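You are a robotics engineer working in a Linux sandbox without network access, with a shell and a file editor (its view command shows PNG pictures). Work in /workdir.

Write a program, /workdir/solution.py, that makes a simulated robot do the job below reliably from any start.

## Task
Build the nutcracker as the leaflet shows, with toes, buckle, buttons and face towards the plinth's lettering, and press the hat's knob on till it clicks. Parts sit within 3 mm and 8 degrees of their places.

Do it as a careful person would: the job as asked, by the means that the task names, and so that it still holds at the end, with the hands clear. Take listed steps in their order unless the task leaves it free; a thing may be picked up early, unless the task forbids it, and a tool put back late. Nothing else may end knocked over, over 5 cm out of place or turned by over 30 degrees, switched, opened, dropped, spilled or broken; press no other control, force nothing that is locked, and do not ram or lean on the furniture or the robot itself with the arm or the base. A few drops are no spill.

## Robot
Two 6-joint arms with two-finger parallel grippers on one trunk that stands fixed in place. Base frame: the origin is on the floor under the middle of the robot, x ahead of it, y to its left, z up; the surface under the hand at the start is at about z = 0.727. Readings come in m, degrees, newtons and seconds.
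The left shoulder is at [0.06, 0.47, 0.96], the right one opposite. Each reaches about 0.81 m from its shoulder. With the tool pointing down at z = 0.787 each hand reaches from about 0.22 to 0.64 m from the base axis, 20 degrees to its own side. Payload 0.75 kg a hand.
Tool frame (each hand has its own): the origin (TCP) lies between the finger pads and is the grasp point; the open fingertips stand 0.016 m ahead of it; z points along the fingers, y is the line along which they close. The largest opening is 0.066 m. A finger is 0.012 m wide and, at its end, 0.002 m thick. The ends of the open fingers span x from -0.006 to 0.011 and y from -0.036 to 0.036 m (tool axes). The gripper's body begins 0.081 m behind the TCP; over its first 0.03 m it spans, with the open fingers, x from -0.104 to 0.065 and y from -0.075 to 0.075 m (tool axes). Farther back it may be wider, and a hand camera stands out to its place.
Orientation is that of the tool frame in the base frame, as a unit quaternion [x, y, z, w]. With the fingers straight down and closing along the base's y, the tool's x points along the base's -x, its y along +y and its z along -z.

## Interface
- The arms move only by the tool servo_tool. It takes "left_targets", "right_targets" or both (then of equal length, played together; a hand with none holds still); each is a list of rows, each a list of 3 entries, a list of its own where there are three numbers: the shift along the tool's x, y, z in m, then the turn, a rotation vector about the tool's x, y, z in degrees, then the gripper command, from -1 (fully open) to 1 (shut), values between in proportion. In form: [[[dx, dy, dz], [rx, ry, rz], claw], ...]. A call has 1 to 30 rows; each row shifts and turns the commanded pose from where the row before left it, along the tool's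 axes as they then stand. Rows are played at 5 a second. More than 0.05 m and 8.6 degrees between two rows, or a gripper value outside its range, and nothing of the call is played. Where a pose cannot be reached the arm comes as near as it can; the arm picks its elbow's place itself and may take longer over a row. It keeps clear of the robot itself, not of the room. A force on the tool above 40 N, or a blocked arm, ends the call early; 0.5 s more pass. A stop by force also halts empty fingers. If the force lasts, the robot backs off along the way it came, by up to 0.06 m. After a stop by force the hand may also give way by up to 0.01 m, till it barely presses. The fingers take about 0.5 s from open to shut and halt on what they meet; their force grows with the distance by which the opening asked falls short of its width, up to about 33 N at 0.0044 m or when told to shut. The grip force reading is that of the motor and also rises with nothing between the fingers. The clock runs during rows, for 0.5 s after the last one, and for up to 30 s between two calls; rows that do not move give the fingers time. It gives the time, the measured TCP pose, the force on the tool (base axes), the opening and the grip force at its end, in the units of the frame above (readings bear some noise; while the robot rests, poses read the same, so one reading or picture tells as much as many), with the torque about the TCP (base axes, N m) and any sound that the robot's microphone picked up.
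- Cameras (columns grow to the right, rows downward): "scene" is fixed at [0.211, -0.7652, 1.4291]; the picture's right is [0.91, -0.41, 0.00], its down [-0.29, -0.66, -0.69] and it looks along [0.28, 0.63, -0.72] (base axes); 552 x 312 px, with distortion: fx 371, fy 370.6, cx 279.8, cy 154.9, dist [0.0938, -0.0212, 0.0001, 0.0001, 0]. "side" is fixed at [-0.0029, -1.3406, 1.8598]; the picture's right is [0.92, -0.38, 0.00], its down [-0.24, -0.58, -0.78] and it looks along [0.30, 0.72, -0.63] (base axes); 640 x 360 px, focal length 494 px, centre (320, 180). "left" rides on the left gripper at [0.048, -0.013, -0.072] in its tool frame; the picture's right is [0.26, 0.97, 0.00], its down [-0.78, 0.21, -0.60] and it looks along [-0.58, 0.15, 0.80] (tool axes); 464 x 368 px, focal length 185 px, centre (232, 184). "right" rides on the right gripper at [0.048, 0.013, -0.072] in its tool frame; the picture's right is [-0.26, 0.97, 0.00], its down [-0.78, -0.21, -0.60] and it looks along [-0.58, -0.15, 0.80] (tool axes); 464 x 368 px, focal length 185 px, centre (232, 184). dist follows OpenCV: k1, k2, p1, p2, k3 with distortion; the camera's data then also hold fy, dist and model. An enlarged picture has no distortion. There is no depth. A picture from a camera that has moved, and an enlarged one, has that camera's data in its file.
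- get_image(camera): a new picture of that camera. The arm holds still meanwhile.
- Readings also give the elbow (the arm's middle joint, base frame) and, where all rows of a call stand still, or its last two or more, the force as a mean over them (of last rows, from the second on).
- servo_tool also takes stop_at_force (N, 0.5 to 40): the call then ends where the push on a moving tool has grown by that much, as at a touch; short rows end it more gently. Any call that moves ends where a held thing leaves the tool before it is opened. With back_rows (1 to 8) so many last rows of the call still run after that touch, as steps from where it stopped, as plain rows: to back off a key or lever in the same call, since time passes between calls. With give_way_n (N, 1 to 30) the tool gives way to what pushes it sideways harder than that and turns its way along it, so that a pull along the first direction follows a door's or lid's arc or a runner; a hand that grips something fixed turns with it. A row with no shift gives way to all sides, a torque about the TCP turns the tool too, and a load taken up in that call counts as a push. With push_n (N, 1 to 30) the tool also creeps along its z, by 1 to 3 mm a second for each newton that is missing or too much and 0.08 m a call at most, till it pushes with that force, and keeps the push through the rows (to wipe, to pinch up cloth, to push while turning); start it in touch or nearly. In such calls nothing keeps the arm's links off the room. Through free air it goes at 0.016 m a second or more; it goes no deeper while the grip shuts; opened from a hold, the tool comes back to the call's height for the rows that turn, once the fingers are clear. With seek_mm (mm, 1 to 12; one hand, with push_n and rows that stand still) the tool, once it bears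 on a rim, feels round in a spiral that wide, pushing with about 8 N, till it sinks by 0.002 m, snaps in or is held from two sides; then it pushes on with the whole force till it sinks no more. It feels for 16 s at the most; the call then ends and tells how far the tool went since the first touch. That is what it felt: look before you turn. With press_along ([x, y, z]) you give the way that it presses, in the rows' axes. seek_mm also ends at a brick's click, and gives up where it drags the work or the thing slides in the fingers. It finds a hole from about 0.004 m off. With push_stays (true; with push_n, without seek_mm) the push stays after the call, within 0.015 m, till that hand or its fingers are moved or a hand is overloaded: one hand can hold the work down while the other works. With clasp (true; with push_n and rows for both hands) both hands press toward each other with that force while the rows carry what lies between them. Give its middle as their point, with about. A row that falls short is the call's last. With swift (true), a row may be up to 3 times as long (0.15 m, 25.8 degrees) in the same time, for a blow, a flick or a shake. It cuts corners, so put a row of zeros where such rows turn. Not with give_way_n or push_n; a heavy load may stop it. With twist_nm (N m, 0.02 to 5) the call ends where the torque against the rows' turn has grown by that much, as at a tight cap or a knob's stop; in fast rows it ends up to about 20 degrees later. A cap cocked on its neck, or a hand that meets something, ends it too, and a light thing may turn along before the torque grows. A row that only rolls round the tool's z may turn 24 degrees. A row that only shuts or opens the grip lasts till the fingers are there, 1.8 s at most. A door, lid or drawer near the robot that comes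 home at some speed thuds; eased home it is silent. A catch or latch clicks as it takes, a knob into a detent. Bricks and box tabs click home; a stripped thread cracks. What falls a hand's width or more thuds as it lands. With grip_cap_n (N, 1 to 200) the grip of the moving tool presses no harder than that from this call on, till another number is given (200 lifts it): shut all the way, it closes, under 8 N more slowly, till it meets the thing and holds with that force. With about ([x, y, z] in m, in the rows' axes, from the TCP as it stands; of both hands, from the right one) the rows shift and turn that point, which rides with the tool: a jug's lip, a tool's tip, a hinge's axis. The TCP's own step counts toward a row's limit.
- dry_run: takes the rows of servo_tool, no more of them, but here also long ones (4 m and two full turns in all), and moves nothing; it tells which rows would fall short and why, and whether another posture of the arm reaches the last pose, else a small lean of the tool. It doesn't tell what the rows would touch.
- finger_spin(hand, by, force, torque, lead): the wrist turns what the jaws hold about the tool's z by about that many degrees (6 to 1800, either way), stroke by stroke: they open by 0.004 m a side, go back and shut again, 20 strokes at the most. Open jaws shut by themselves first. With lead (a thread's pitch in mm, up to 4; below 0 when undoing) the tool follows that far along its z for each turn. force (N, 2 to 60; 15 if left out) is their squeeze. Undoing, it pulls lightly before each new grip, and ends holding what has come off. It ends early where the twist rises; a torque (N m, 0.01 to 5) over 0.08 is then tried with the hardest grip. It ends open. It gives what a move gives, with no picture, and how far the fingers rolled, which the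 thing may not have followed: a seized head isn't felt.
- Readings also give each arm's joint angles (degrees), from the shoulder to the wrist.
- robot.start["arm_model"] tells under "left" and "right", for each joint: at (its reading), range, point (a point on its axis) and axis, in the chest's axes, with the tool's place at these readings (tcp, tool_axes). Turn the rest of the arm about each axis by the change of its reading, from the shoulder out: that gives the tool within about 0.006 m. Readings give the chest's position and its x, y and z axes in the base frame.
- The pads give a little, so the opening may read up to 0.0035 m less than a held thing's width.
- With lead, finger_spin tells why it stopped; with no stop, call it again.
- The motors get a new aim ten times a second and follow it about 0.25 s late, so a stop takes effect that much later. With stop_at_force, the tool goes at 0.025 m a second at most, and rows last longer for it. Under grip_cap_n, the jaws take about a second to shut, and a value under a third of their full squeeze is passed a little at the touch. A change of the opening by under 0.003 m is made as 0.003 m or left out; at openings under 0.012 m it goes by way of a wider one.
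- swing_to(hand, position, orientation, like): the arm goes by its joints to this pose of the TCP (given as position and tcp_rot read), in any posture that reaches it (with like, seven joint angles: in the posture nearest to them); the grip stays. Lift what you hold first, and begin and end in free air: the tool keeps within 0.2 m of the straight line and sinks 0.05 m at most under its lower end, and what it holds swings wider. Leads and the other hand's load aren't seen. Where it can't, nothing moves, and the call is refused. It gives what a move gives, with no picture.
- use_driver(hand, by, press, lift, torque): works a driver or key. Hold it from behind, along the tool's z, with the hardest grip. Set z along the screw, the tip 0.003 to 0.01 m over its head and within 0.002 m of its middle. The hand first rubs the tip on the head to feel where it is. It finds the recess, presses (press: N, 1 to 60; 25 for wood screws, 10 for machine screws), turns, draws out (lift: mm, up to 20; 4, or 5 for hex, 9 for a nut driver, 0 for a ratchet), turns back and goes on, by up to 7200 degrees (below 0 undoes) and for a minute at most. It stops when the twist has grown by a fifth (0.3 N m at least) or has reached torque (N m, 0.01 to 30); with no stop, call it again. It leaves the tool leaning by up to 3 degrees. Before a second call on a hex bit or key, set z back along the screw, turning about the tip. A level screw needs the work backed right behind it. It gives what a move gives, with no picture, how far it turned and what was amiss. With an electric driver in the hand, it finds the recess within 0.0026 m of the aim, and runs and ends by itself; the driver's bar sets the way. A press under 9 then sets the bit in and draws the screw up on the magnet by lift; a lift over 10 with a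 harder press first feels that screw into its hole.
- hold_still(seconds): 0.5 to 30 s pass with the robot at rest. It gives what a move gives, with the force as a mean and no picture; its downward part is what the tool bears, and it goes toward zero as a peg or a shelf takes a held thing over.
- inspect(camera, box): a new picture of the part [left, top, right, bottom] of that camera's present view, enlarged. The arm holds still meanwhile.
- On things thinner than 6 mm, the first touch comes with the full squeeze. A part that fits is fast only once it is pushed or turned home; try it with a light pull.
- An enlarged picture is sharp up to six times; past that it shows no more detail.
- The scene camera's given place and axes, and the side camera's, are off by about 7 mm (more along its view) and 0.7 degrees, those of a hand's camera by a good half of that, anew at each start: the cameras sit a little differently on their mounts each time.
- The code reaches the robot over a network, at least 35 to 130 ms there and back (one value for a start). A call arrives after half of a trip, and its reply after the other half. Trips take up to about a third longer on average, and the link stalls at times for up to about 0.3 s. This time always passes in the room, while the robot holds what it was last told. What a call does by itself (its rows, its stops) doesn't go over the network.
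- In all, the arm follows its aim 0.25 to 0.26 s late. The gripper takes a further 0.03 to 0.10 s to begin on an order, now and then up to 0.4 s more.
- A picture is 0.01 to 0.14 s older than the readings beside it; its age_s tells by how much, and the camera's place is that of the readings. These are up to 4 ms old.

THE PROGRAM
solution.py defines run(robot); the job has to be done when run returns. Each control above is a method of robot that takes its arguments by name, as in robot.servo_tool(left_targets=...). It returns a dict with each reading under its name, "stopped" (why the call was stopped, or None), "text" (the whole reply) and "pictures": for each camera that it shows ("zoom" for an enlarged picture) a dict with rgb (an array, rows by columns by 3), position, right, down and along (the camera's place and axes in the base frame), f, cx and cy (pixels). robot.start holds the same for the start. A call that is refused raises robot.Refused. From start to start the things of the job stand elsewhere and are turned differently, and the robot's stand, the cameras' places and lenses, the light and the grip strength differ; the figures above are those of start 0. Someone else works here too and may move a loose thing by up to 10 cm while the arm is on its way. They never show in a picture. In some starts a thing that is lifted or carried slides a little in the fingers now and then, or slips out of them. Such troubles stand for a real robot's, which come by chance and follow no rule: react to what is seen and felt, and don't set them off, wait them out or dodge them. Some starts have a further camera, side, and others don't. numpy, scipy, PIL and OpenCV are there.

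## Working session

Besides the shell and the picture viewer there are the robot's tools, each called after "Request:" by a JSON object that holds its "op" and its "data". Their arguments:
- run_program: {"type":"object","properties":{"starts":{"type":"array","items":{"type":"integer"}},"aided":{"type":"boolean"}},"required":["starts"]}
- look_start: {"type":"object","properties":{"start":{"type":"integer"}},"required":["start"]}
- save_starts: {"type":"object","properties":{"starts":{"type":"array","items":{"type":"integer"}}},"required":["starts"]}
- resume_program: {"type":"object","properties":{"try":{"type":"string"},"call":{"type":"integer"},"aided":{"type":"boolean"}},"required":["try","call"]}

Start 0 reads:
time: 0.0
left_position: [0.2816, 0.0634, 1.0761]
left_tcp_rot: [0.002, 1.0, 0.009, -0.004]
left_wrist_force: [-0.5, -0.6, 1.0]
left_torque: [-0.03, -0.03, -0.01]
left_grip_width: 0.066
left_grasp_force: 0.1
left_joint angles: [61.4, 23.3, 0.0, 54.3, 0.0, 103.4, 61.1]
left_elbow: [0.1429, 0.3179, 1.2121]
right_position: [0.3275, -0.2593, 1.0817]
right_tcp_rot: [-0.001, 1.0, -0.004, -0.006]
right_wrist_force: [0.1, -0.1, -0.3]
right_torque: [0.04, 0.0, 0.02]
right_grip_width: 0.066
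right_grasp_force: 0.1
right_joint angles: [38.2, -3.0, 0.0, 89.4, 0.1, 94.5, 38.0]
right_elbow: [0.0951, -0.443, 1.2628]
chest position: [0.0001, -0.0001, 0.96]
chest axes: [[1.0, 0.0002, 0.0], [-0.0002, 1.0, 0.0], [0.0, 0.0, 1.0]]
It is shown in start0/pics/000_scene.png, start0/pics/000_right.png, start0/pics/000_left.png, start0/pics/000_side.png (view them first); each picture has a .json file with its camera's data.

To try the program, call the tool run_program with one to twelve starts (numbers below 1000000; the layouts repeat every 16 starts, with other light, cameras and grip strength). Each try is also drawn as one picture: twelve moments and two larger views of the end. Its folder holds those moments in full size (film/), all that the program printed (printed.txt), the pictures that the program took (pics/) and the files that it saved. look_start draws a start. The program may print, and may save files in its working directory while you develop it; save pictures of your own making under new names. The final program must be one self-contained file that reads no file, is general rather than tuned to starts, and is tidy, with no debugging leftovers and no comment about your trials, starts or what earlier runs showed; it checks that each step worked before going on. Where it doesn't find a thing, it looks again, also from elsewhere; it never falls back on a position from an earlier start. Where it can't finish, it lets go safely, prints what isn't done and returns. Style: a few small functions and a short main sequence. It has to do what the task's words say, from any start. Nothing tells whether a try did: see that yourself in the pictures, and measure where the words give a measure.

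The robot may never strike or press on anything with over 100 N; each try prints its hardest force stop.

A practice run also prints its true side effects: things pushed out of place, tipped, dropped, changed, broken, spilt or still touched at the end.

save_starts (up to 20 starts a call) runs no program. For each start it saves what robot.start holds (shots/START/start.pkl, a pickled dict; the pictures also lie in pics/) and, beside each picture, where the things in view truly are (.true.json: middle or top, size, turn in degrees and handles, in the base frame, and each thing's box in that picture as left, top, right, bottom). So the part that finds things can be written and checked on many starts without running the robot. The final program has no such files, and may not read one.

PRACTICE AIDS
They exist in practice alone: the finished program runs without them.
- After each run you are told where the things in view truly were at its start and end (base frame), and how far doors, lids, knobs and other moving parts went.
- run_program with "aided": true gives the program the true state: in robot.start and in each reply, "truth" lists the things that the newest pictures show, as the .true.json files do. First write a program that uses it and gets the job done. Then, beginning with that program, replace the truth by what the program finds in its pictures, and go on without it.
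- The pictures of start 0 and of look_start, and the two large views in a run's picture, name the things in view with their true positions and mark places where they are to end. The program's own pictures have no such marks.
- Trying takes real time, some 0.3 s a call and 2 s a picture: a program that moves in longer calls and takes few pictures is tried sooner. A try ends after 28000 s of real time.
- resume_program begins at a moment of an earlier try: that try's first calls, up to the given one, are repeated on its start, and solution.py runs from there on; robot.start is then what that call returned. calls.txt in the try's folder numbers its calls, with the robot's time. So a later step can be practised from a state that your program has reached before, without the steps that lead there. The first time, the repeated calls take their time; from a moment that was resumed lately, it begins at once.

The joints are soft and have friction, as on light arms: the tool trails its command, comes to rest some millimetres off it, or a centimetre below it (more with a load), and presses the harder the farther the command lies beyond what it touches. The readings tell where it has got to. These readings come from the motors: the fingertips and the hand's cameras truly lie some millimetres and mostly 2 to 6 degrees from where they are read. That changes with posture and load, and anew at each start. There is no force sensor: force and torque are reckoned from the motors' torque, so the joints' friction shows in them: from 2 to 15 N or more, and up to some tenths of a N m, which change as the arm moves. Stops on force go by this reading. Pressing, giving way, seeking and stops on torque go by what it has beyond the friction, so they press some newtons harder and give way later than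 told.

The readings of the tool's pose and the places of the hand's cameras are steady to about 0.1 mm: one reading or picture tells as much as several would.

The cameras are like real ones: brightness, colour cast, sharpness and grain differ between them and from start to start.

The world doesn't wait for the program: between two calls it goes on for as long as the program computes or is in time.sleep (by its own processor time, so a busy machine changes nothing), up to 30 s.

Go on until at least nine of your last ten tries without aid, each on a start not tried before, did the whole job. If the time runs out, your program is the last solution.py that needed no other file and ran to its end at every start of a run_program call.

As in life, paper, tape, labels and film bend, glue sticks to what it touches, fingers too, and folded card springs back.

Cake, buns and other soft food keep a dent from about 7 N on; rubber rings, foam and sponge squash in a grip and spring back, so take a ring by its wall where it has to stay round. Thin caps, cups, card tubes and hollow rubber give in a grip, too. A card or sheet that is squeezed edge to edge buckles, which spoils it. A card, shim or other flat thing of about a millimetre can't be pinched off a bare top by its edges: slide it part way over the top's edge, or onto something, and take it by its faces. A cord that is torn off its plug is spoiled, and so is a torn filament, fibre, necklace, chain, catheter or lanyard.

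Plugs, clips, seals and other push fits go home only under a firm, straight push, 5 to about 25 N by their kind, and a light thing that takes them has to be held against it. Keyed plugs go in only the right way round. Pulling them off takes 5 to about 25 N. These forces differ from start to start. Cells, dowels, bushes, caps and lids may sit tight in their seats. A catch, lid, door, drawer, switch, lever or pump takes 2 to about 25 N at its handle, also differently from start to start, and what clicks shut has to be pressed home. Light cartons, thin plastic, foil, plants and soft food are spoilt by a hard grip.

```bash
cd /workdir; ls -laR . | head -60; cat start0/pics/*.json; nproc; python3 -V; python3 -c "import cv2, numpy, scipy; print(cv2.__version__, numpy.__version__, scipy.__version__)"
```

```text
.:
total 16
drwxr-xr-x  4 agent agent 4096 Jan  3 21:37 .
drwxr-xr-x 22 root  root  4096 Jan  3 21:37 ..
drwxr-xr-x  2 agent agent 4096 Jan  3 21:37 pics
drwxr-xr-x  3 agent agent 4096 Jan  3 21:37 start0

./pics:
total 8
drwxr-xr-x 2 agent agent 4096 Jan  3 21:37 .
drwxr-xr-x 4 agent agent 4096 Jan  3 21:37 ..

./start0:
total 12
drwxr-xr-x 3 agent agent 4096 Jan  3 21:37 .
drwxr-xr-x 4 agent agent 4096 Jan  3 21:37 ..
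drwxr-xr-x 2 agent agent 4096 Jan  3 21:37 pics

./start0/pics:
total 1204
drwxr-xr-x 2 agent agent   4096 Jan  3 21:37 .
drwxr-xr-x 3 agent agent   4096 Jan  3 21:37 ..
-rw-r--r-- 1 agent agent    195 Jan  1  1970 000_left.json
-rw-r--r-- 1 agent agent 254693 Jan  1  1970 000_left.png
-rw-r--r-- 1 agent agent    197 Jan  1  1970 000_right.json
-rw-r--r-- 1 agent agent 275029 Jan  1  1970 000_right.png
-rw-r--r-- 1 agent agent    275 Jan  1  1970 000_scene.json
-rw-r--r-- 1 agent agent 295725 Jan  1  1970 000_scene.png
-rw-r--r-- 1 agent agent    200 Jan  1  1970 000_side.json
-rw-r--r-- 1 agent agent 368758 Jan  1  1970 000_side.png
{"position": [0.233, 0.05, 1.1489], "right": [-0.2515, 0.9677, 0.0178], "down": [0.7813, 0.1922, 0.5937], "along": [0.5712, 0.1632, -0.8044], "f": 185.2, "cx": 232.0, "cy": 184.0, "age_s": 0.019}{"position": [0.2795, -0.2454, 1.154], "right": [0.2545, 0.967, -0.012], "down": [0.7833, -0.1989, 0.589], "along": [0.5671, -0.1592, -0.8081], "f": 185.2, "cx": 232.0, "cy": 184.0, "age_s": 0.028}{"position": [0.211, -0.7652, 1.4291], "right": [0.9143, -0.405, 0.0], "down": [-0.2918, -0.6587, -0.6936], "along": [0.2809, 0.6341, -0.7204], "f": 371.0, "cx": 279.8, "cy": 154.9, "fy": 370.6, "dist": [0.0938, -0.0212, 0.0001, 0.0001, 0], "model": "radial", "age_s": 0.076}{"position": [-0.0029, -1.3406, 1.8598], "right": [0.9241, -0.3822, 0.0], "down": [-0.2403, -0.5809, -0.7777], "along": [0.2973, 0.7186, -0.6287], "f": 494.5, "cx": 320.0, "cy": 180.0, "age_s": 0.111}2
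Python 3.13.15
4.12.0 2.3.5 1.16.1
```

View /workdir/start0/pics/000_scene.png

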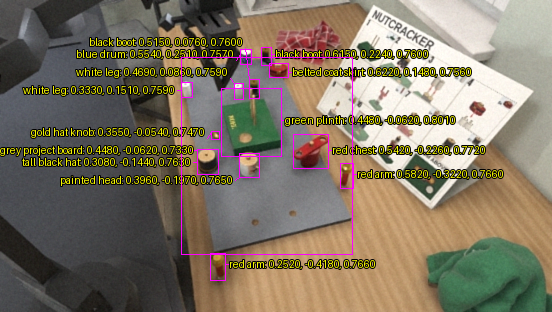

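View /workdir/start0/pics/000_right.png

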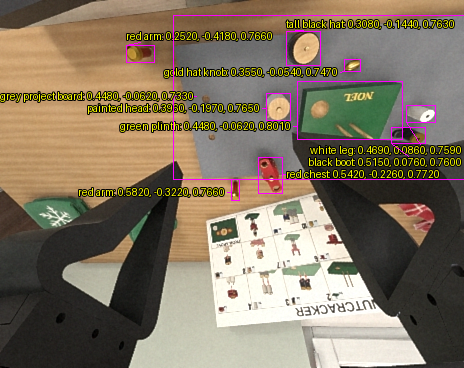

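View /workdir/start0/pics/000_left.png

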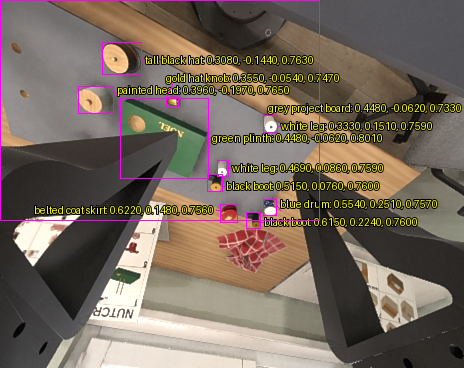

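View /workdir/start0/pics/000_side.png

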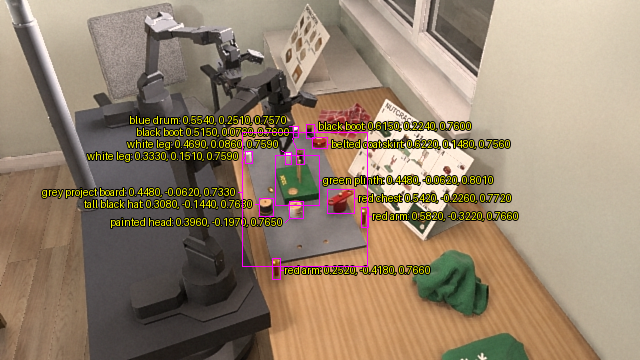

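Request:
{"op": "save_starts", "data": {"starts": [0,1,2,3,4,5,6,7,8,9,10,11,12,13,14,15]}}

```text
shots/0: start.pkl, pics/000_scene.true.json, pics/000_right.true.json, pics/000_left.true.json, pics/000_side.true.json
shots/1: start.pkl, pics/000_scene.true.json, pics/000_right.true.json, pics/000_left.true.json, pics/000_side.true.json
shots/2: start.pkl, pics/000_scene.true.json, pics/000_right.true.json, pics/000_left.true.json, pics/000_side.true.json
shots/3: start.pkl, pics/000_scene.true.json, pics/000_right.true.json, pics/000_left.true.json, pics/000_side.true.json
shots/4: start.pkl, pics/000_scene.true.json, pics/000_right.true.json, pics/000_left.true.json, pics/000_side.true.json
shots/5: start.pkl, pics/000_scene.true.json, pics/000_right.true.json, pics/000_left.true.json, pics/000_side.true.json
shots/6: start.pkl, pics/000_scene.true.json, pics/000_right.true.json, pics/000_left.true.json, pics/000_side.true.json
shots/7: start.pkl, pics/000_scene.true.json, pics/000_right.true.json, pics/000_left.true.json, pics/000_side.true.json
shots/8: start.pkl, pics/000_scene.true.json, pics/000_right.true.json, pics/000_left.true.json, pics/000_side.true.json
shots/9: start.pkl, pics/000_scene.true.json, pics/000_right.true.json, pics/000_left.true.json, pics/000_side.true.json
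shots/10: start.pkl, pics/000_scene.true.json, pics/000_right.true.json, pics/000_left.true.json, pics/000_side.true.json
shots/11: start.pkl, pics/000_scene.true.json, pics/000_right.true.json, pics/000_left.true.json, pics/000_side.true.json
shots/12: start.pkl, pics/000_scene.true.json, pics/000_right.true.json, pics/000_left.true.json, pics/000_side.true.json
shots/13: start.pkl, pics/000_scene.true.json, pics/000_right.true.json, pics/000_left.true.json, pics/000_side.true.json
shots/14: start.pkl, pics/000_scene.true.json, pics/000_right.true.json, pics/000_left.true.json, pics/000_side.true.json
shots/15: start.pkl, pics/000_scene.true.json, pics/000_right.true.json, pics/000_left.true.json, pics/000_side.true.json
```

```bash
cd /workdir; ls -la shots/0 shots/0/pics; cat shots/0/pics/000_scene.true.json; echo; python3 -c "
import pickle
d=pickle.load(open('shots/0/start.pkl','rb'))
for k,v in d.items():
    if k=='pictures':
        for c,p in v.items(): print(c,{a:(b if a!='rgb' else b.shape) for a,b in p.items()})
    else: print(k,':',v)
"
```

```text
shots/0:
total 2200
drwxr-xr-x  3 agent agent    4096 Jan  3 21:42 .
drwxr-xr-x 18 agent agent    4096 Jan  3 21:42 ..
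drwxr-xr-x  2 agent agent    4096 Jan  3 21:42 pics
-rw-r--r--  1 agent agent 2237549 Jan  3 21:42 start.pkl

shots/0/pics:
total 1192
drwxr-xr-x 2 agent agent   4096 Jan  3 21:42 .
drwxr-xr-x 3 agent agent   4096 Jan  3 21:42 ..
-rw-r--r-- 1 agent agent    195 Jan  1  1970 000_left.json
-rw-r--r-- 1 agent agent 246336 Jan  1  1970 000_left.png
-rw-r--r-- 1 agent agent   2351 Jan  1  1970 000_left.true.json
-rw-r--r-- 1 agent agent    197 Jan  1  1970 000_right.json
-rw-r--r-- 1 agent agent 272135 Jan  1  1970 000_right.png
-rw-r--r-- 1 agent agent   2323 Jan  1  1970 000_right.true.json
-rw-r--r-- 1 agent agent    275 Jan  1  1970 000_scene.json
-rw-r--r-- 1 agent agent 289428 Jan  1  1970 000_scene.png
-rw-r--r-- 1 agent agent   2434 Jan  1  1970 000_scene.true.json
-rw-r--r-- 1 agent agent    200 Jan  1  1970 000_side.json
-rw-r--r-- 1 agent agent 362882 Jan  1  1970 000_side.png
-rw-r--r-- 1 agent agent   2419 Jan  1  1970 000_side.true.json
{"time_s": 0.0, "things": [{"name": "green plinth", "centre": [0.448, -0.062, 0.801], "size": [0.17, 0.12, 0.125], "yaw": -98.0, "tilt": 0, "foot_top_z": [0.739, 0.864], "box": [221, 88, 281, 156]}, {"name": "black boot", "centre": [0.615, 0.224, 0.76], "size": [0.025, 0.039, 0.042], "yaw": 9.0, "tilt": 0, "foot_top_z": [0.739, 0.781], "box": [261, 47, 271, 65]}, {"name": "white leg", "centre": [0.469, 0.086, 0.759], "size": [0.023, 0.022, 0.04], "yaw": -98.0, "tilt": 0, "foot_top_z": [0.739, 0.779], "box": [234, 83, 243, 99]}, {"name": "black boot", "centre": [0.515, 0.076, 0.76], "size": [0.025, 0.039, 0.042], "yaw": -3.0, "tilt": 0, "foot_top_z": [0.739, 0.781], "box": [249, 79, 259, 98]}, {"name": "white leg", "centre": [0.333, 0.151, 0.759], "size": [0.023, 0.022, 0.04], "yaw": -113.0, "tilt": 0, "foot_top_z": [0.739, 0.779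], "box": [181, 82, 192, 97]}, {"name": "belted coat skirt", "centre": [0.622, 0.148, 0.756], "size": [0.058, 0.042, 0.035], "yaw": -21.0, "tilt": 0, "foot_top_z": [0.739, 0.774], "box": [269, 63, 288, 77]}, {"name": "red chest", "centre": [0.542, -0.226, 0.772], "size": [0.104, 0.04, 0.067], "yaw": -164.0, "tilt": 0, "foot_top_z": [0.739, 0.806], "box": [293, 134, 328, 168]}, {"name": "red arm", "centre": [0.252, -0.418, 0.766], "size": [0.022, 0.022, 0.078], "yaw": -154.0, "tilt": 0, "foot_top_z": [0.727, 0.805], "box": [210, 253, 225, 280]}, {"name": "red arm", "centre": [0.582, -0.322, 0.766], "size": [0.022, 0.022, 0.078], "yaw": 20.0, "tilt": 0, "foot_top_z": [0.727, 0.805], "box": [340, 163, 353, 188]}, {"name": "painted head", "centre": [0.396, -0.197, 0.765], "size": [0.042, 0.048, 0.052], "yaw": 39.0, "tilt": 0, "foot_top_z": [0.739, 0.791], "box": [239, 153, 259, 177]}, {"name": "tall black hat", "centre": [0.308, -0.144, 0.763], "size": [0.048, 0.046, 0.049], "yaw": 136.0, "tilt": 0, "foot_top_z": [0.739, 0.788], "box": [197, 149, 218, 174]}, {"name": "blue drum", "centre": [0.554, 0.251, 0.757], "size": [0.032, 0.032, 0.036], "yaw": -44.0, "tilt": 0, "foot_top_z": [0.739, 0.775], "box": [240, 49, 251, 64]}, {"name": "gold hat knob", "centre": [0.355, -0.054, 0.747], "size": [0.016, 0.016, 0.023], "yaw": -75.0, "tilt": 90, "foot_top_z": [0.739, 0.755], "box": [211, 131, 219, 139]}, {"name": "grey project board", "centre": [0.448, -0.062, 0.733], "size": [0.66, 0.3, 0.012], "yaw": -98.0, "tilt": 0, "foot_top_z": [0.727, 0.739], "box": [181, 57, 352, 254]}]}
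stopped : None
text : time: 0.0
left_position: [0.2816, 0.0634, 1.0761]
left_tcp_rot: [0.002, 1.0, 0.009, -0.004]
left_wrist_force: [-0.5, -0.6, 1.0]
left_torque: [-0.03, -0.03, -0.01]
left_grip_width: 0.066
left_grasp_force: 0.1
left_joint angles: [61.4, 23.3, 0.0, 54.3, 0.0, 103.4, 61.1]
left_elbow: [0.1429, 0.3179, 1.2121]
right_position: [0.3275, -0.2593, 1.0817]
right_tcp_rot: [-0.001, 1.0, -0.004, -0.006]
right_wrist_force: [0.1, -0.1, -0.3]
right_torque: [0.04, 0.0, 0.02]
right_grip_width: 0.066
right_grasp_force: 0.1
right_joint angles: [38.2, -3.0, 0.0, 89.4, 0.1, 94.5, 38.0]
right_elbow: [0.0951, -0.443, 1.2628]
chest position: [0.0001, -0.0001, 0.96]
chest axes: [[1.0, 0.0002, 0.0], [-0.0002, 1.0, 0.0], [0.0, 0.0, 1.0]]
time : 0.0
left_position : [0.2816, 0.0634, 1.0761]
left_tcp_rot : [0.002, 1.0, 0.009, -0.004]
left_wrist_force : [-0.5, -0.6, 1.0]
left_torque : [-0.03, -0.03, -0.01]
left_grip_width : 0.066
left_grasp_force : 0.1
left_joint angles : [61.4, 23.3, 0.0, 54.3, 0.0, 103.4, 61.1]
left_elbow : [0.1429, 0.3179, 1.2121]
right_position : [0.3275, -0.2593, 1.0817]
right_tcp_rot : [-0.001, 1.0, -0.004, -0.006]
right_wrist_force : [0.1, -0.1, -0.3]
right_torque : [0.04, 0.0, 0.02]
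right_grip_width : 0.066
right_grasp_force : 0.1
right_joint angles : [38.2, -3.0, 0.0, 89.4, 0.1, 94.5, 38.0]
right_elbow : [0.0951, -0.443, 1.2628]
chest position : [0.0001, -0.0001, 0.96]
chest axes : [[1.0, 0.0002, 0.0], [-0.0002, 1.0, 0.0], [0.0, 0.0, 1.0]]
scene {'position': array([ 0.211 , -0.7652,  1.4291]), 'right': array([ 0.9143, -0.405 ,  0.    ]), 'down': array([-0.2918, -0.6587, -0.6936]), 'along': array([ 0.2809,  0.6341, -0.7204]), 'f': 371.0, 'cx': 279.8, 'cy': 154.9, 'fy': 370.6, 'dist': array([ 0.0938, -0.0212,  0.0001,  0.0001,  0.    ]), 'model': 'radial', 'age_s': 0.076, 'rgb': (312, 552, 3)}
right {'position': array([ 0.2795, -0.2454,  1.154 ]), 'right': array([ 0.2545,  0.967 , -0.012 ]), 'down': array([ 0.7833, -0.1989,  0.589 ]), 'along': array([ 0.5671, -0.1592, -0.8081]), 'f': 185.2, 'cx': 232.0, 'cy': 184.0, 'age_s': 0.028, 'rgb': (368, 464, 3)}
left {'position': array([0.233 , 0.05  , 1.1489]), 'right': array([-0.2515,  0.9677,  0.0178]), 'down': array([0.7813, 0.1922, 0.5937]), 'along': array([ 0.5712,  0.1632, -0.8044]), 'f': 185.2, 'cx': 232.0, 'cy': 184.0, 'age_s': 0.019, 'rgb': (368, 464, 3)}
side {'position': array([-0.0029, -1.3406,  1.8598]), 'right': array([ 0.9241, -0.3822,  0.    ]), 'down': array([-0.2403, -0.5809, -0.7777]), 'along': array([ 0.2973,  0.7186, -0.6287]), 'f': 494.5, 'cx': 320.0, 'cy': 180.0, 'age_s': 0.111, 'rgb': (360, 640, 3)}
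arm_model : {'left': {'at': [61.44, 23.35, 0.0, 54.35, -0.05, 103.37, 61.14], 'range': [[-175.0, 175.0], [-104.0, 70.0], [0.0, 0.0], [2.0, 178.0], [-175.0, 175.0], [-105.0, 126.0], [-175.0, 175.0]], 'point': [[0.06, 0.47, -0.048], [0.06, 0.47, 0.0], [0.06, 0.47, 0.0], [0.143, 0.3176, 0.2518], [0.2364, 0.1459, 0.2945], [0.2831, 0.0601, 0.3158], [0.2823, 0.0619, 0.2111]], 'axis': [[0.0, 0.0, -1.0], [0.8783, 0.4781, 0.0], [0.0, 0.0, 0.0], [0.8783, 0.4781, 0.0], [-0.4672, 0.8581, -0.2131], [0.8782, 0.4783, 0.0008], [0.0082, -0.0167, 0.9998]], 'slides': [False, False, False, False, False, False, False], 'tcp': [0.2816, 0.0635, 0.1161], 'tool_axes': [[-1.0, 0.0041, 0.0075], [0.0043, 0.9999, 0.0167], [-0.0074, 0.0167, -0.9998]]}, 'right': {'at': [38.2, -2.98, 0.0, 89.38, 0.06, 94.48, 38.05], 'range': [[-175.0, 175.0], [-104.0, 70.0], [0.0, 0.0], [2.0, 178.0], [-175.0, 175.0], [-105.0, 126.0], [-175.0, 175.0]], 'point': [[0.06, -0.47, -0.0481], [0.06, -0.47, 0.0], [0.06, -0.47, 0.0], [0.0945, -0.4429, 0.3027], [0.2514, -0.3194, 0.3152], [0.3298, -0.2577, 0.3215], [0.3285, -0.2586, 0.2168]], 'axis': [[0.0, 0.0, 1.0], [-0.6184, 0.7859, 0.0], [0.0, 0.0, 0.0], [-0.6184, 0.7859, 0.0], [0.7843, 0.6171, 0.0627], [-0.6184, 0.7859, 0.001], [-0.0127, -0.0088, -0.9999]], 'slides': [False, False, False, False, False, False, False], 'tcp': [0.3273, -0.2595, 0.1218], 'tool_axes': [[-0.9999, -0.0018, 0.0119], [-0.0019, 1.0, -0.0087], [-0.0119, -0.0088, -0.9999]]}}
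```

```bash
cd /workdir; mkdir -p tmp; python3 -c "
from PIL import Image
import numpy as np
ims=[Image.open(f'shots/{i}/pics/000_scene.png') for i in range(16)]
print([i.size for i in ims])
for k in range(2):
    W=Image.new('RGB',(552*3,312*3))
    for j in range(8): W.paste(ims[k*8+j],((j%3)*552,(j//3)*312))
    W.save(f'tmp/sc{k}.png')
import json
for i in range(16):
    print('---',i)
    seen={}
    for c in ['scene','right','left','side']:
        try: t=json.load(open(f'shots/{i}/pics/000_{c}.true.json'))['things']
        except Exception as e: print('no',c); continue
        for x in t: seen.setdefault((x['name'],tuple(x['centre'])),[x,[]])[1].append(c[:2])
    for k in sorted(seen): x,c=seen[k]; print(x['name'],x['centre'],x['size'],x['yaw'],x['tilt'],x['foot_top_z'],' '.join(c))
" > tmp/truths.txt; head -100 tmp/truths.txt
```

```text
[(552, 312), (552, 312), (552, 312), (552, 312), (552, 312), (552, 312), (552, 312), (552, 312), (552, 312), (552, 312), (552, 312), (552, 312), (552, 312), (552, 312), (552, 312), (552, 312)]
--- 0
belted coat skirt [0.622, 0.148, 0.756] [0.058, 0.042, 0.035] -21.0 0 [0.739, 0.774] sc ri le si
black boot [0.515, 0.076, 0.76] [0.025, 0.039, 0.042] -3.0 0 [0.739, 0.781] sc ri le si
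black boot [0.615, 0.224, 0.76] [0.025, 0.039, 0.042] 9.0 0 [0.739, 0.781] sc ri le si
blue drum [0.554, 0.251, 0.757] [0.032, 0.032, 0.036] -44.0 0 [0.739, 0.775] sc ri le si
gold hat knob [0.355, -0.054, 0.747] [0.016, 0.016, 0.023] -75.0 90 [0.739, 0.755] sc ri le si
green plinth [0.448, -0.062, 0.801] [0.17, 0.12, 0.125] -98.0 0 [0.739, 0.864] sc ri le si
grey project board [0.448, -0.062, 0.733] [0.66, 0.3, 0.012] -98.0 0 [0.727, 0.739] sc ri le si
painted head [0.396, -0.197, 0.765] [0.042, 0.048, 0.052] 39.0 0 [0.739, 0.791] sc ri le si
red arm [0.252, -0.418, 0.766] [0.022, 0.022, 0.078] -154.0 0 [0.727, 0.805] sc ri le si
red arm [0.582, -0.322, 0.766] [0.022, 0.022, 0.078] 20.0 0 [0.727, 0.805] sc ri le si
red chest [0.542, -0.226, 0.772] [0.104, 0.04, 0.067] -164.0 0 [0.739, 0.806] sc ri le si
tall black hat [0.308, -0.144, 0.763] [0.048, 0.046, 0.049] 136.0 0 [0.739, 0.788] sc ri le si
white leg [0.333, 0.151, 0.759] [0.023, 0.022, 0.04] -113.0 0 [0.739, 0.779] sc ri le si
white leg [0.469, 0.086, 0.759] [0.023, 0.022, 0.04] -98.0 0 [0.739, 0.779] sc ri le si
--- 1
belted coat skirt [0.516, 0.292, 0.761] [0.058, 0.042, 0.035] -60.0 0 [0.744, 0.779] sc ri le si
black boot [0.285, 0.336, 0.765] [0.025, 0.039, 0.042] -72.0 0 [0.744, 0.786] sc ri le si
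black boot [0.556, 0.219, 0.765] [0.025, 0.039, 0.042] -38.0 0 [0.744, 0.786] sc ri le si
blue drum [0.442, 0.502, 0.75] [0.032, 0.032, 0.036] 103.0 0 [0.732, 0.768] sc ri le si
gold hat knob [0.542, 0.118, 0.752] [0.016, 0.016, 0.023] 167.0 90 [0.744, 0.76] sc ri le si
green plinth [0.377, 0.173, 0.806] [0.17, 0.12, 0.125] -173.0 0 [0.744, 0.869] sc ri le si
grey project board [0.418, 0.142, 0.738] [0.66, 0.3, 0.012] -84.0 0 [0.732, 0.744] sc ri le si
nutcracker leaflet [0.74, -0.046, 0.864] [0.42, 0.193, 0.265] -88.0 0 [0.732, 0.997] sc ri le si
painted head [0.419, -0.066, 0.77] [0.042, 0.048, 0.052] 93.0 0 [0.744, 0.796] sc ri le si
red arm [0.427, -0.246, 0.771] [0.022, 0.022, 0.078] -158.0 0 [0.732, 0.81] sc ri le si
red arm [0.503, -0.191, 0.771] [0.022, 0.022, 0.078] -121.0 0 [0.732, 0.81] sc ri le si
red chest [0.562, -0.027, 0.777] [0.104, 0.04, 0.067] 83.0 0 [0.744, 0.811] sc ri le si
tall black hat [0.312, 0.028, 0.768] [0.048, 0.046, 0.049] -48.0 0 [0.744, 0.793] sc ri le si
white leg [0.261, 0.254, 0.764] [0.023, 0.022, 0.04] -129.0 0 [0.744, 0.784] sc ri le si
white leg [0.404, 0.291, 0.764] [0.023, 0.022, 0.04] -84.0 0 [0.744, 0.784] sc ri le si
--- 2
belted coat skirt [0.634, 0.454, 0.762] [0.058, 0.042, 0.035] 21.0 23 [0.733, 0.791] sc ri le si
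black boot [0.284, 0.11, 0.748] [0.025, 0.039, 0.042] -100.0 89 [0.732, 0.764] sc ri le si
black boot [0.425, 0.37, 0.77] [0.025, 0.039, 0.042] -121.0 0 [0.749, 0.791] sc ri le si
blue drum [0.563, 0.47, 0.755] [0.032, 0.032, 0.036] 161.0 0 [0.737, 0.773] sc ri le si
gold hat knob [0.359, -0.068, 0.757] [0.016, 0.016, 0.023] 174.0 90 [0.749, 0.765] sc ri le si
green plinth [0.492, 0.085, 0.811] [0.17, 0.12, 0.125] -1.0 0 [0.749, 0.874] sc ri le si
grey project board [0.467, 0.127, 0.743] [0.66, 0.3, 0.012] -97.0 0 [0.737, 0.749] sc ri le si
painted head [0.471, -0.084, 0.775] [0.042, 0.048, 0.052] 15.0 0 [0.749, 0.801] sc ri le si
red arm [0.29, -0.224, 0.776] [0.022, 0.022, 0.078] 25.0 0 [0.737, 0.815] sc ri le si
red arm [0.522, -0.254, 0.776] [0.022, 0.022, 0.078] 115.0 0 [0.737, 0.815] sc ri le si
red chest [0.572, -0.097, 0.782] [0.104, 0.04, 0.067] 108.0 0 [0.749, 0.816] sc ri le si
tall black hat [0.302, -0.017, 0.773] [0.048, 0.046, 0.049] 160.0 0 [0.749, 0.798] sc ri le si
white leg [0.358, 0.208, 0.769] [0.023, 0.022, 0.04] -107.0 0 [0.749, 0.789] sc ri le si
white leg [0.485, 0.276, 0.769] [0.023, 0.022, 0.04] -97.0 0 [0.749, 0.789] sc ri le si
--- 3
belted coat skirt [0.502, 0.107, 0.767] [0.058, 0.042, 0.035] 163.0 0 [0.75, 0.785] sc ri le si
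black boot [0.383, 0.103, 0.771] [0.025, 0.039, 0.042] 15.0 0 [0.75, 0.792] sc ri le si
black boot [0.618, 0.156, 0.749] [0.025, 0.039, 0.042] 126.0 89 [0.733, 0.765] sc ri le si
blue drum [0.325, 0.174, 0.768] [0.032, 0.032, 0.036] -108.0 0 [0.75, 0.786] sc ri le si
gold hat knob [0.312, -0.179, 0.758] [0.016, 0.016, 0.023] 87.0 90 [0.75, 0.766] sc ri le si
green plinth [0.429, -0.078, 0.812] [0.17, 0.12, 0.125] -162.0 0 [0.75, 0.875] sc ri le si
grey project board [0.442, -0.096, 0.744] [0.66, 0.3, 0.012] -86.0 0 [0.738, 0.75] sc ri le si
painted head [0.486, -0.294, 0.776] [0.042, 0.048, 0.052] -143.0 0 [0.75, 0.802] sc ri le si
red arm [0.336, -0.443, 0.777] [0.022, 0.022, 0.078] -7.0 0 [0.738, 0.816] sc ri le si
red arm [0.459, -0.461, 0.777] [0.022, 0.022, 0.078] -171.0 0 [0.738, 0.816] sc ri le si
red chest [0.585, -0.195, 0.783] [0.104, 0.04, 0.067] 110.0 0 [0.75, 0.817] sc ri le si
tall black hat [0.419, -0.22, 0.774] [0.048, 0.046, 0.049] 146.0 0 [0.75, 0.799] sc ri le si
white leg [0.394, 0.042, 0.77] [0.023, 0.022, 0.04] -145.0 0 [0.75, 0.79] sc ri le si
white leg [0.558, 0.214, 0.77] [0.023, 0.022, 0.04] 86.0 0 [0.75, 0.79] sc ri le si
--- 4
belted coat skirt [0.427, 0.218, 0.761] [0.058, 0.042, 0.035] -82.0 0 [0.743, 0.778] sc ri le si
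black boot [0.232, 0.254, 0.764] [0.025, 0.039, 0.042] -166.0 0 [0.743, 0.785] sc ri le si
black boot [0.277, 0.145, 0.764] [0.025, 0.039, 0.042] 130.0 0 [0.743, 0.785] sc ri le si
blue drum [0.306, 0.292, 0.761] [0.032, 0.032, 0.036] -133.0 0 [0.743, 0.779] sc ri le si
gold hat knob [0.399, -0.21, 0.755] [0.016, 0.016, 0.023] -82.0 0 [0.743, 0.766] sc ri le si
green plinth [0.393, 0.0, 0.806] [0.17, 0.12, 0.125] 3.0 0 [0.743, 0.868] sc ri le si
grey project board [0.413, 0.014, 0.737] [0.66, 0.3, 0.012] -82.0 0 [0.731, 0.743] sc ri le si
nutcracker leaflet [0.807, -0.126, 0.864] [0.42, 0.193, 0.265] -67.0 0 [0.731, 0.996] sc ri le si
painted head [0.456, -0.181, 0.769] [0.042, 0.048, 0.052] 88.0 0 [0.743, 0.795] sc ri le si
red arm [0.44, -0.362, 0.77] [0.022, 0.022, 0.078] 8.0 0 [0.731, 0.809] sc ri le si
red arm [0.614, -0.329, 0.77] [0.022, 0.022, 0.078] -135.0 0 [0.731, 0.809] sc ri le si
red chest [0.573, -0.175, 0.777] [0.104, 0.04, 0.067] -87.0 0 [0.743, 0.81] sc ri le si
tall black hat [0.529, 0.035, 0.768] [0.048, 0.046, 0.049] 30.0 0 [0.743, 0.792] sc ri le si
white leg [0.377, 0.155, 0.763] [0.023, 0.022, 0.04] 170.0 0 [0.743, 0.783] sc ri le si
white leg [0.561, -0.053, 0.763] [0.023, 0.022, 0.04] 159.0 0 [0.743, 0.783] sc ri le si
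--- 5
belted coat skirt [0.692, 0.092, 0.757] [0.058, 0.042, 0.035] 11.0 0 [0.74, 0.775] sc ri le si
black boot [0.408, 0.124, 0.761] [0.025, 0.039, 0.042] -178.0 0 [0.74, 0.782] sc ri le si
black boot [0.589, 0.09, 0.761] [0.025, 0.039, 0.042] -115.0 0 [0.74, 0.782] sc ri le si
blue drum [0.662, 0.28, 0.744] [0.032, 0.032, 0.036] -36.0 90 [0.727, 0.761] sc ri le si
gold hat knob [0.361, -0.025, 0.748] [0.016, 0.016, 0.023] 43.0 90 [0.74, 0.756] sc ri le si
green plinth [0.471, -0.029, 0.802] [0.17, 0.12, 0.125] -122.0 0 [0.74, 0.865] sc ri le si
grey project board [0.471, -0.029, 0.734] [0.66, 0.3, 0.012] -122.0 0 [0.728, 0.74] sc ri le si
painted head [0.573, -0.252, 0.747] [0.042, 0.048, 0.052] 62.0 90 [0.715, 0.779] sc ri le si
red arm [0.26, -0.345, 0.767] [0.022, 0.022, 0.078] -152.0 0 [0.728, 0.806] sc ri le si
red arm [0.391, -0.39, 0.767] [0.022, 0.022, 0.078] 71.0 0 [0.728, 0.806] sc ri le si
red chest [0.437, -0.191, 0.773] [0.104, 0.04, 0.067] -122.0 0 [0.74, 0.807] sc ri le si
tall black hat [0.284, -0.103, 0.764] [0.048, 0.046, 0.049] -167.0 0 [0.74, 0.789] sc ri le si
white leg [0.481, 0.321, 0.739] [0.023, 0.022, 0.04] -126.0 90 [0.723, 0.754] sc ri le si
white leg [0.513, 0.115, 0.76] [0.023, 0.022, 0.04] -36.0 0 [0.74, 0.78] sc ri le si
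--- 6
belted coat skirt [0.526, 0.161, 0.762] [0.058, 0.042, 0.035] -103.0 0 [0.745, 0.78] sc ri le si
black boot [0.345, -0.159, 0.766] [0.025, 0.039, 0.042] 76.0 0 [0.745, 0.787] sc ri le si
black boot [0.626, 0.167, 0.744] [0.025, 0.039, 0.042] 80.0 89 [0.728, 0.759] sc ri le si
blue drum [0.566, 0.293, 0.763] [0.032, 0.032, 0.036] 98.0 0 [0.745, 0.781] sc ri le si
gold hat knob [0.48, -0.198, 0.753] [0.016, 0.016, 0.023] -51.0 90 [0.745, 0.761] sc ri le si
green plinth [0.433, -0.021, 0.807] [0.17, 0.12, 0.125] -93.0 0 [0.745, 0.87] sc ri le siTraceback (most recent call last):
  File "<string>", line 18, in <module>
    for k in sorted(seen): x,c=seen[k]; print(x['name'],x['centre'],x['size'],x['yaw'],x['tilt'],x['foot_top_z'],' '.join(c))
                                                                    ~^^^^^^^^
KeyError: 'size'
```

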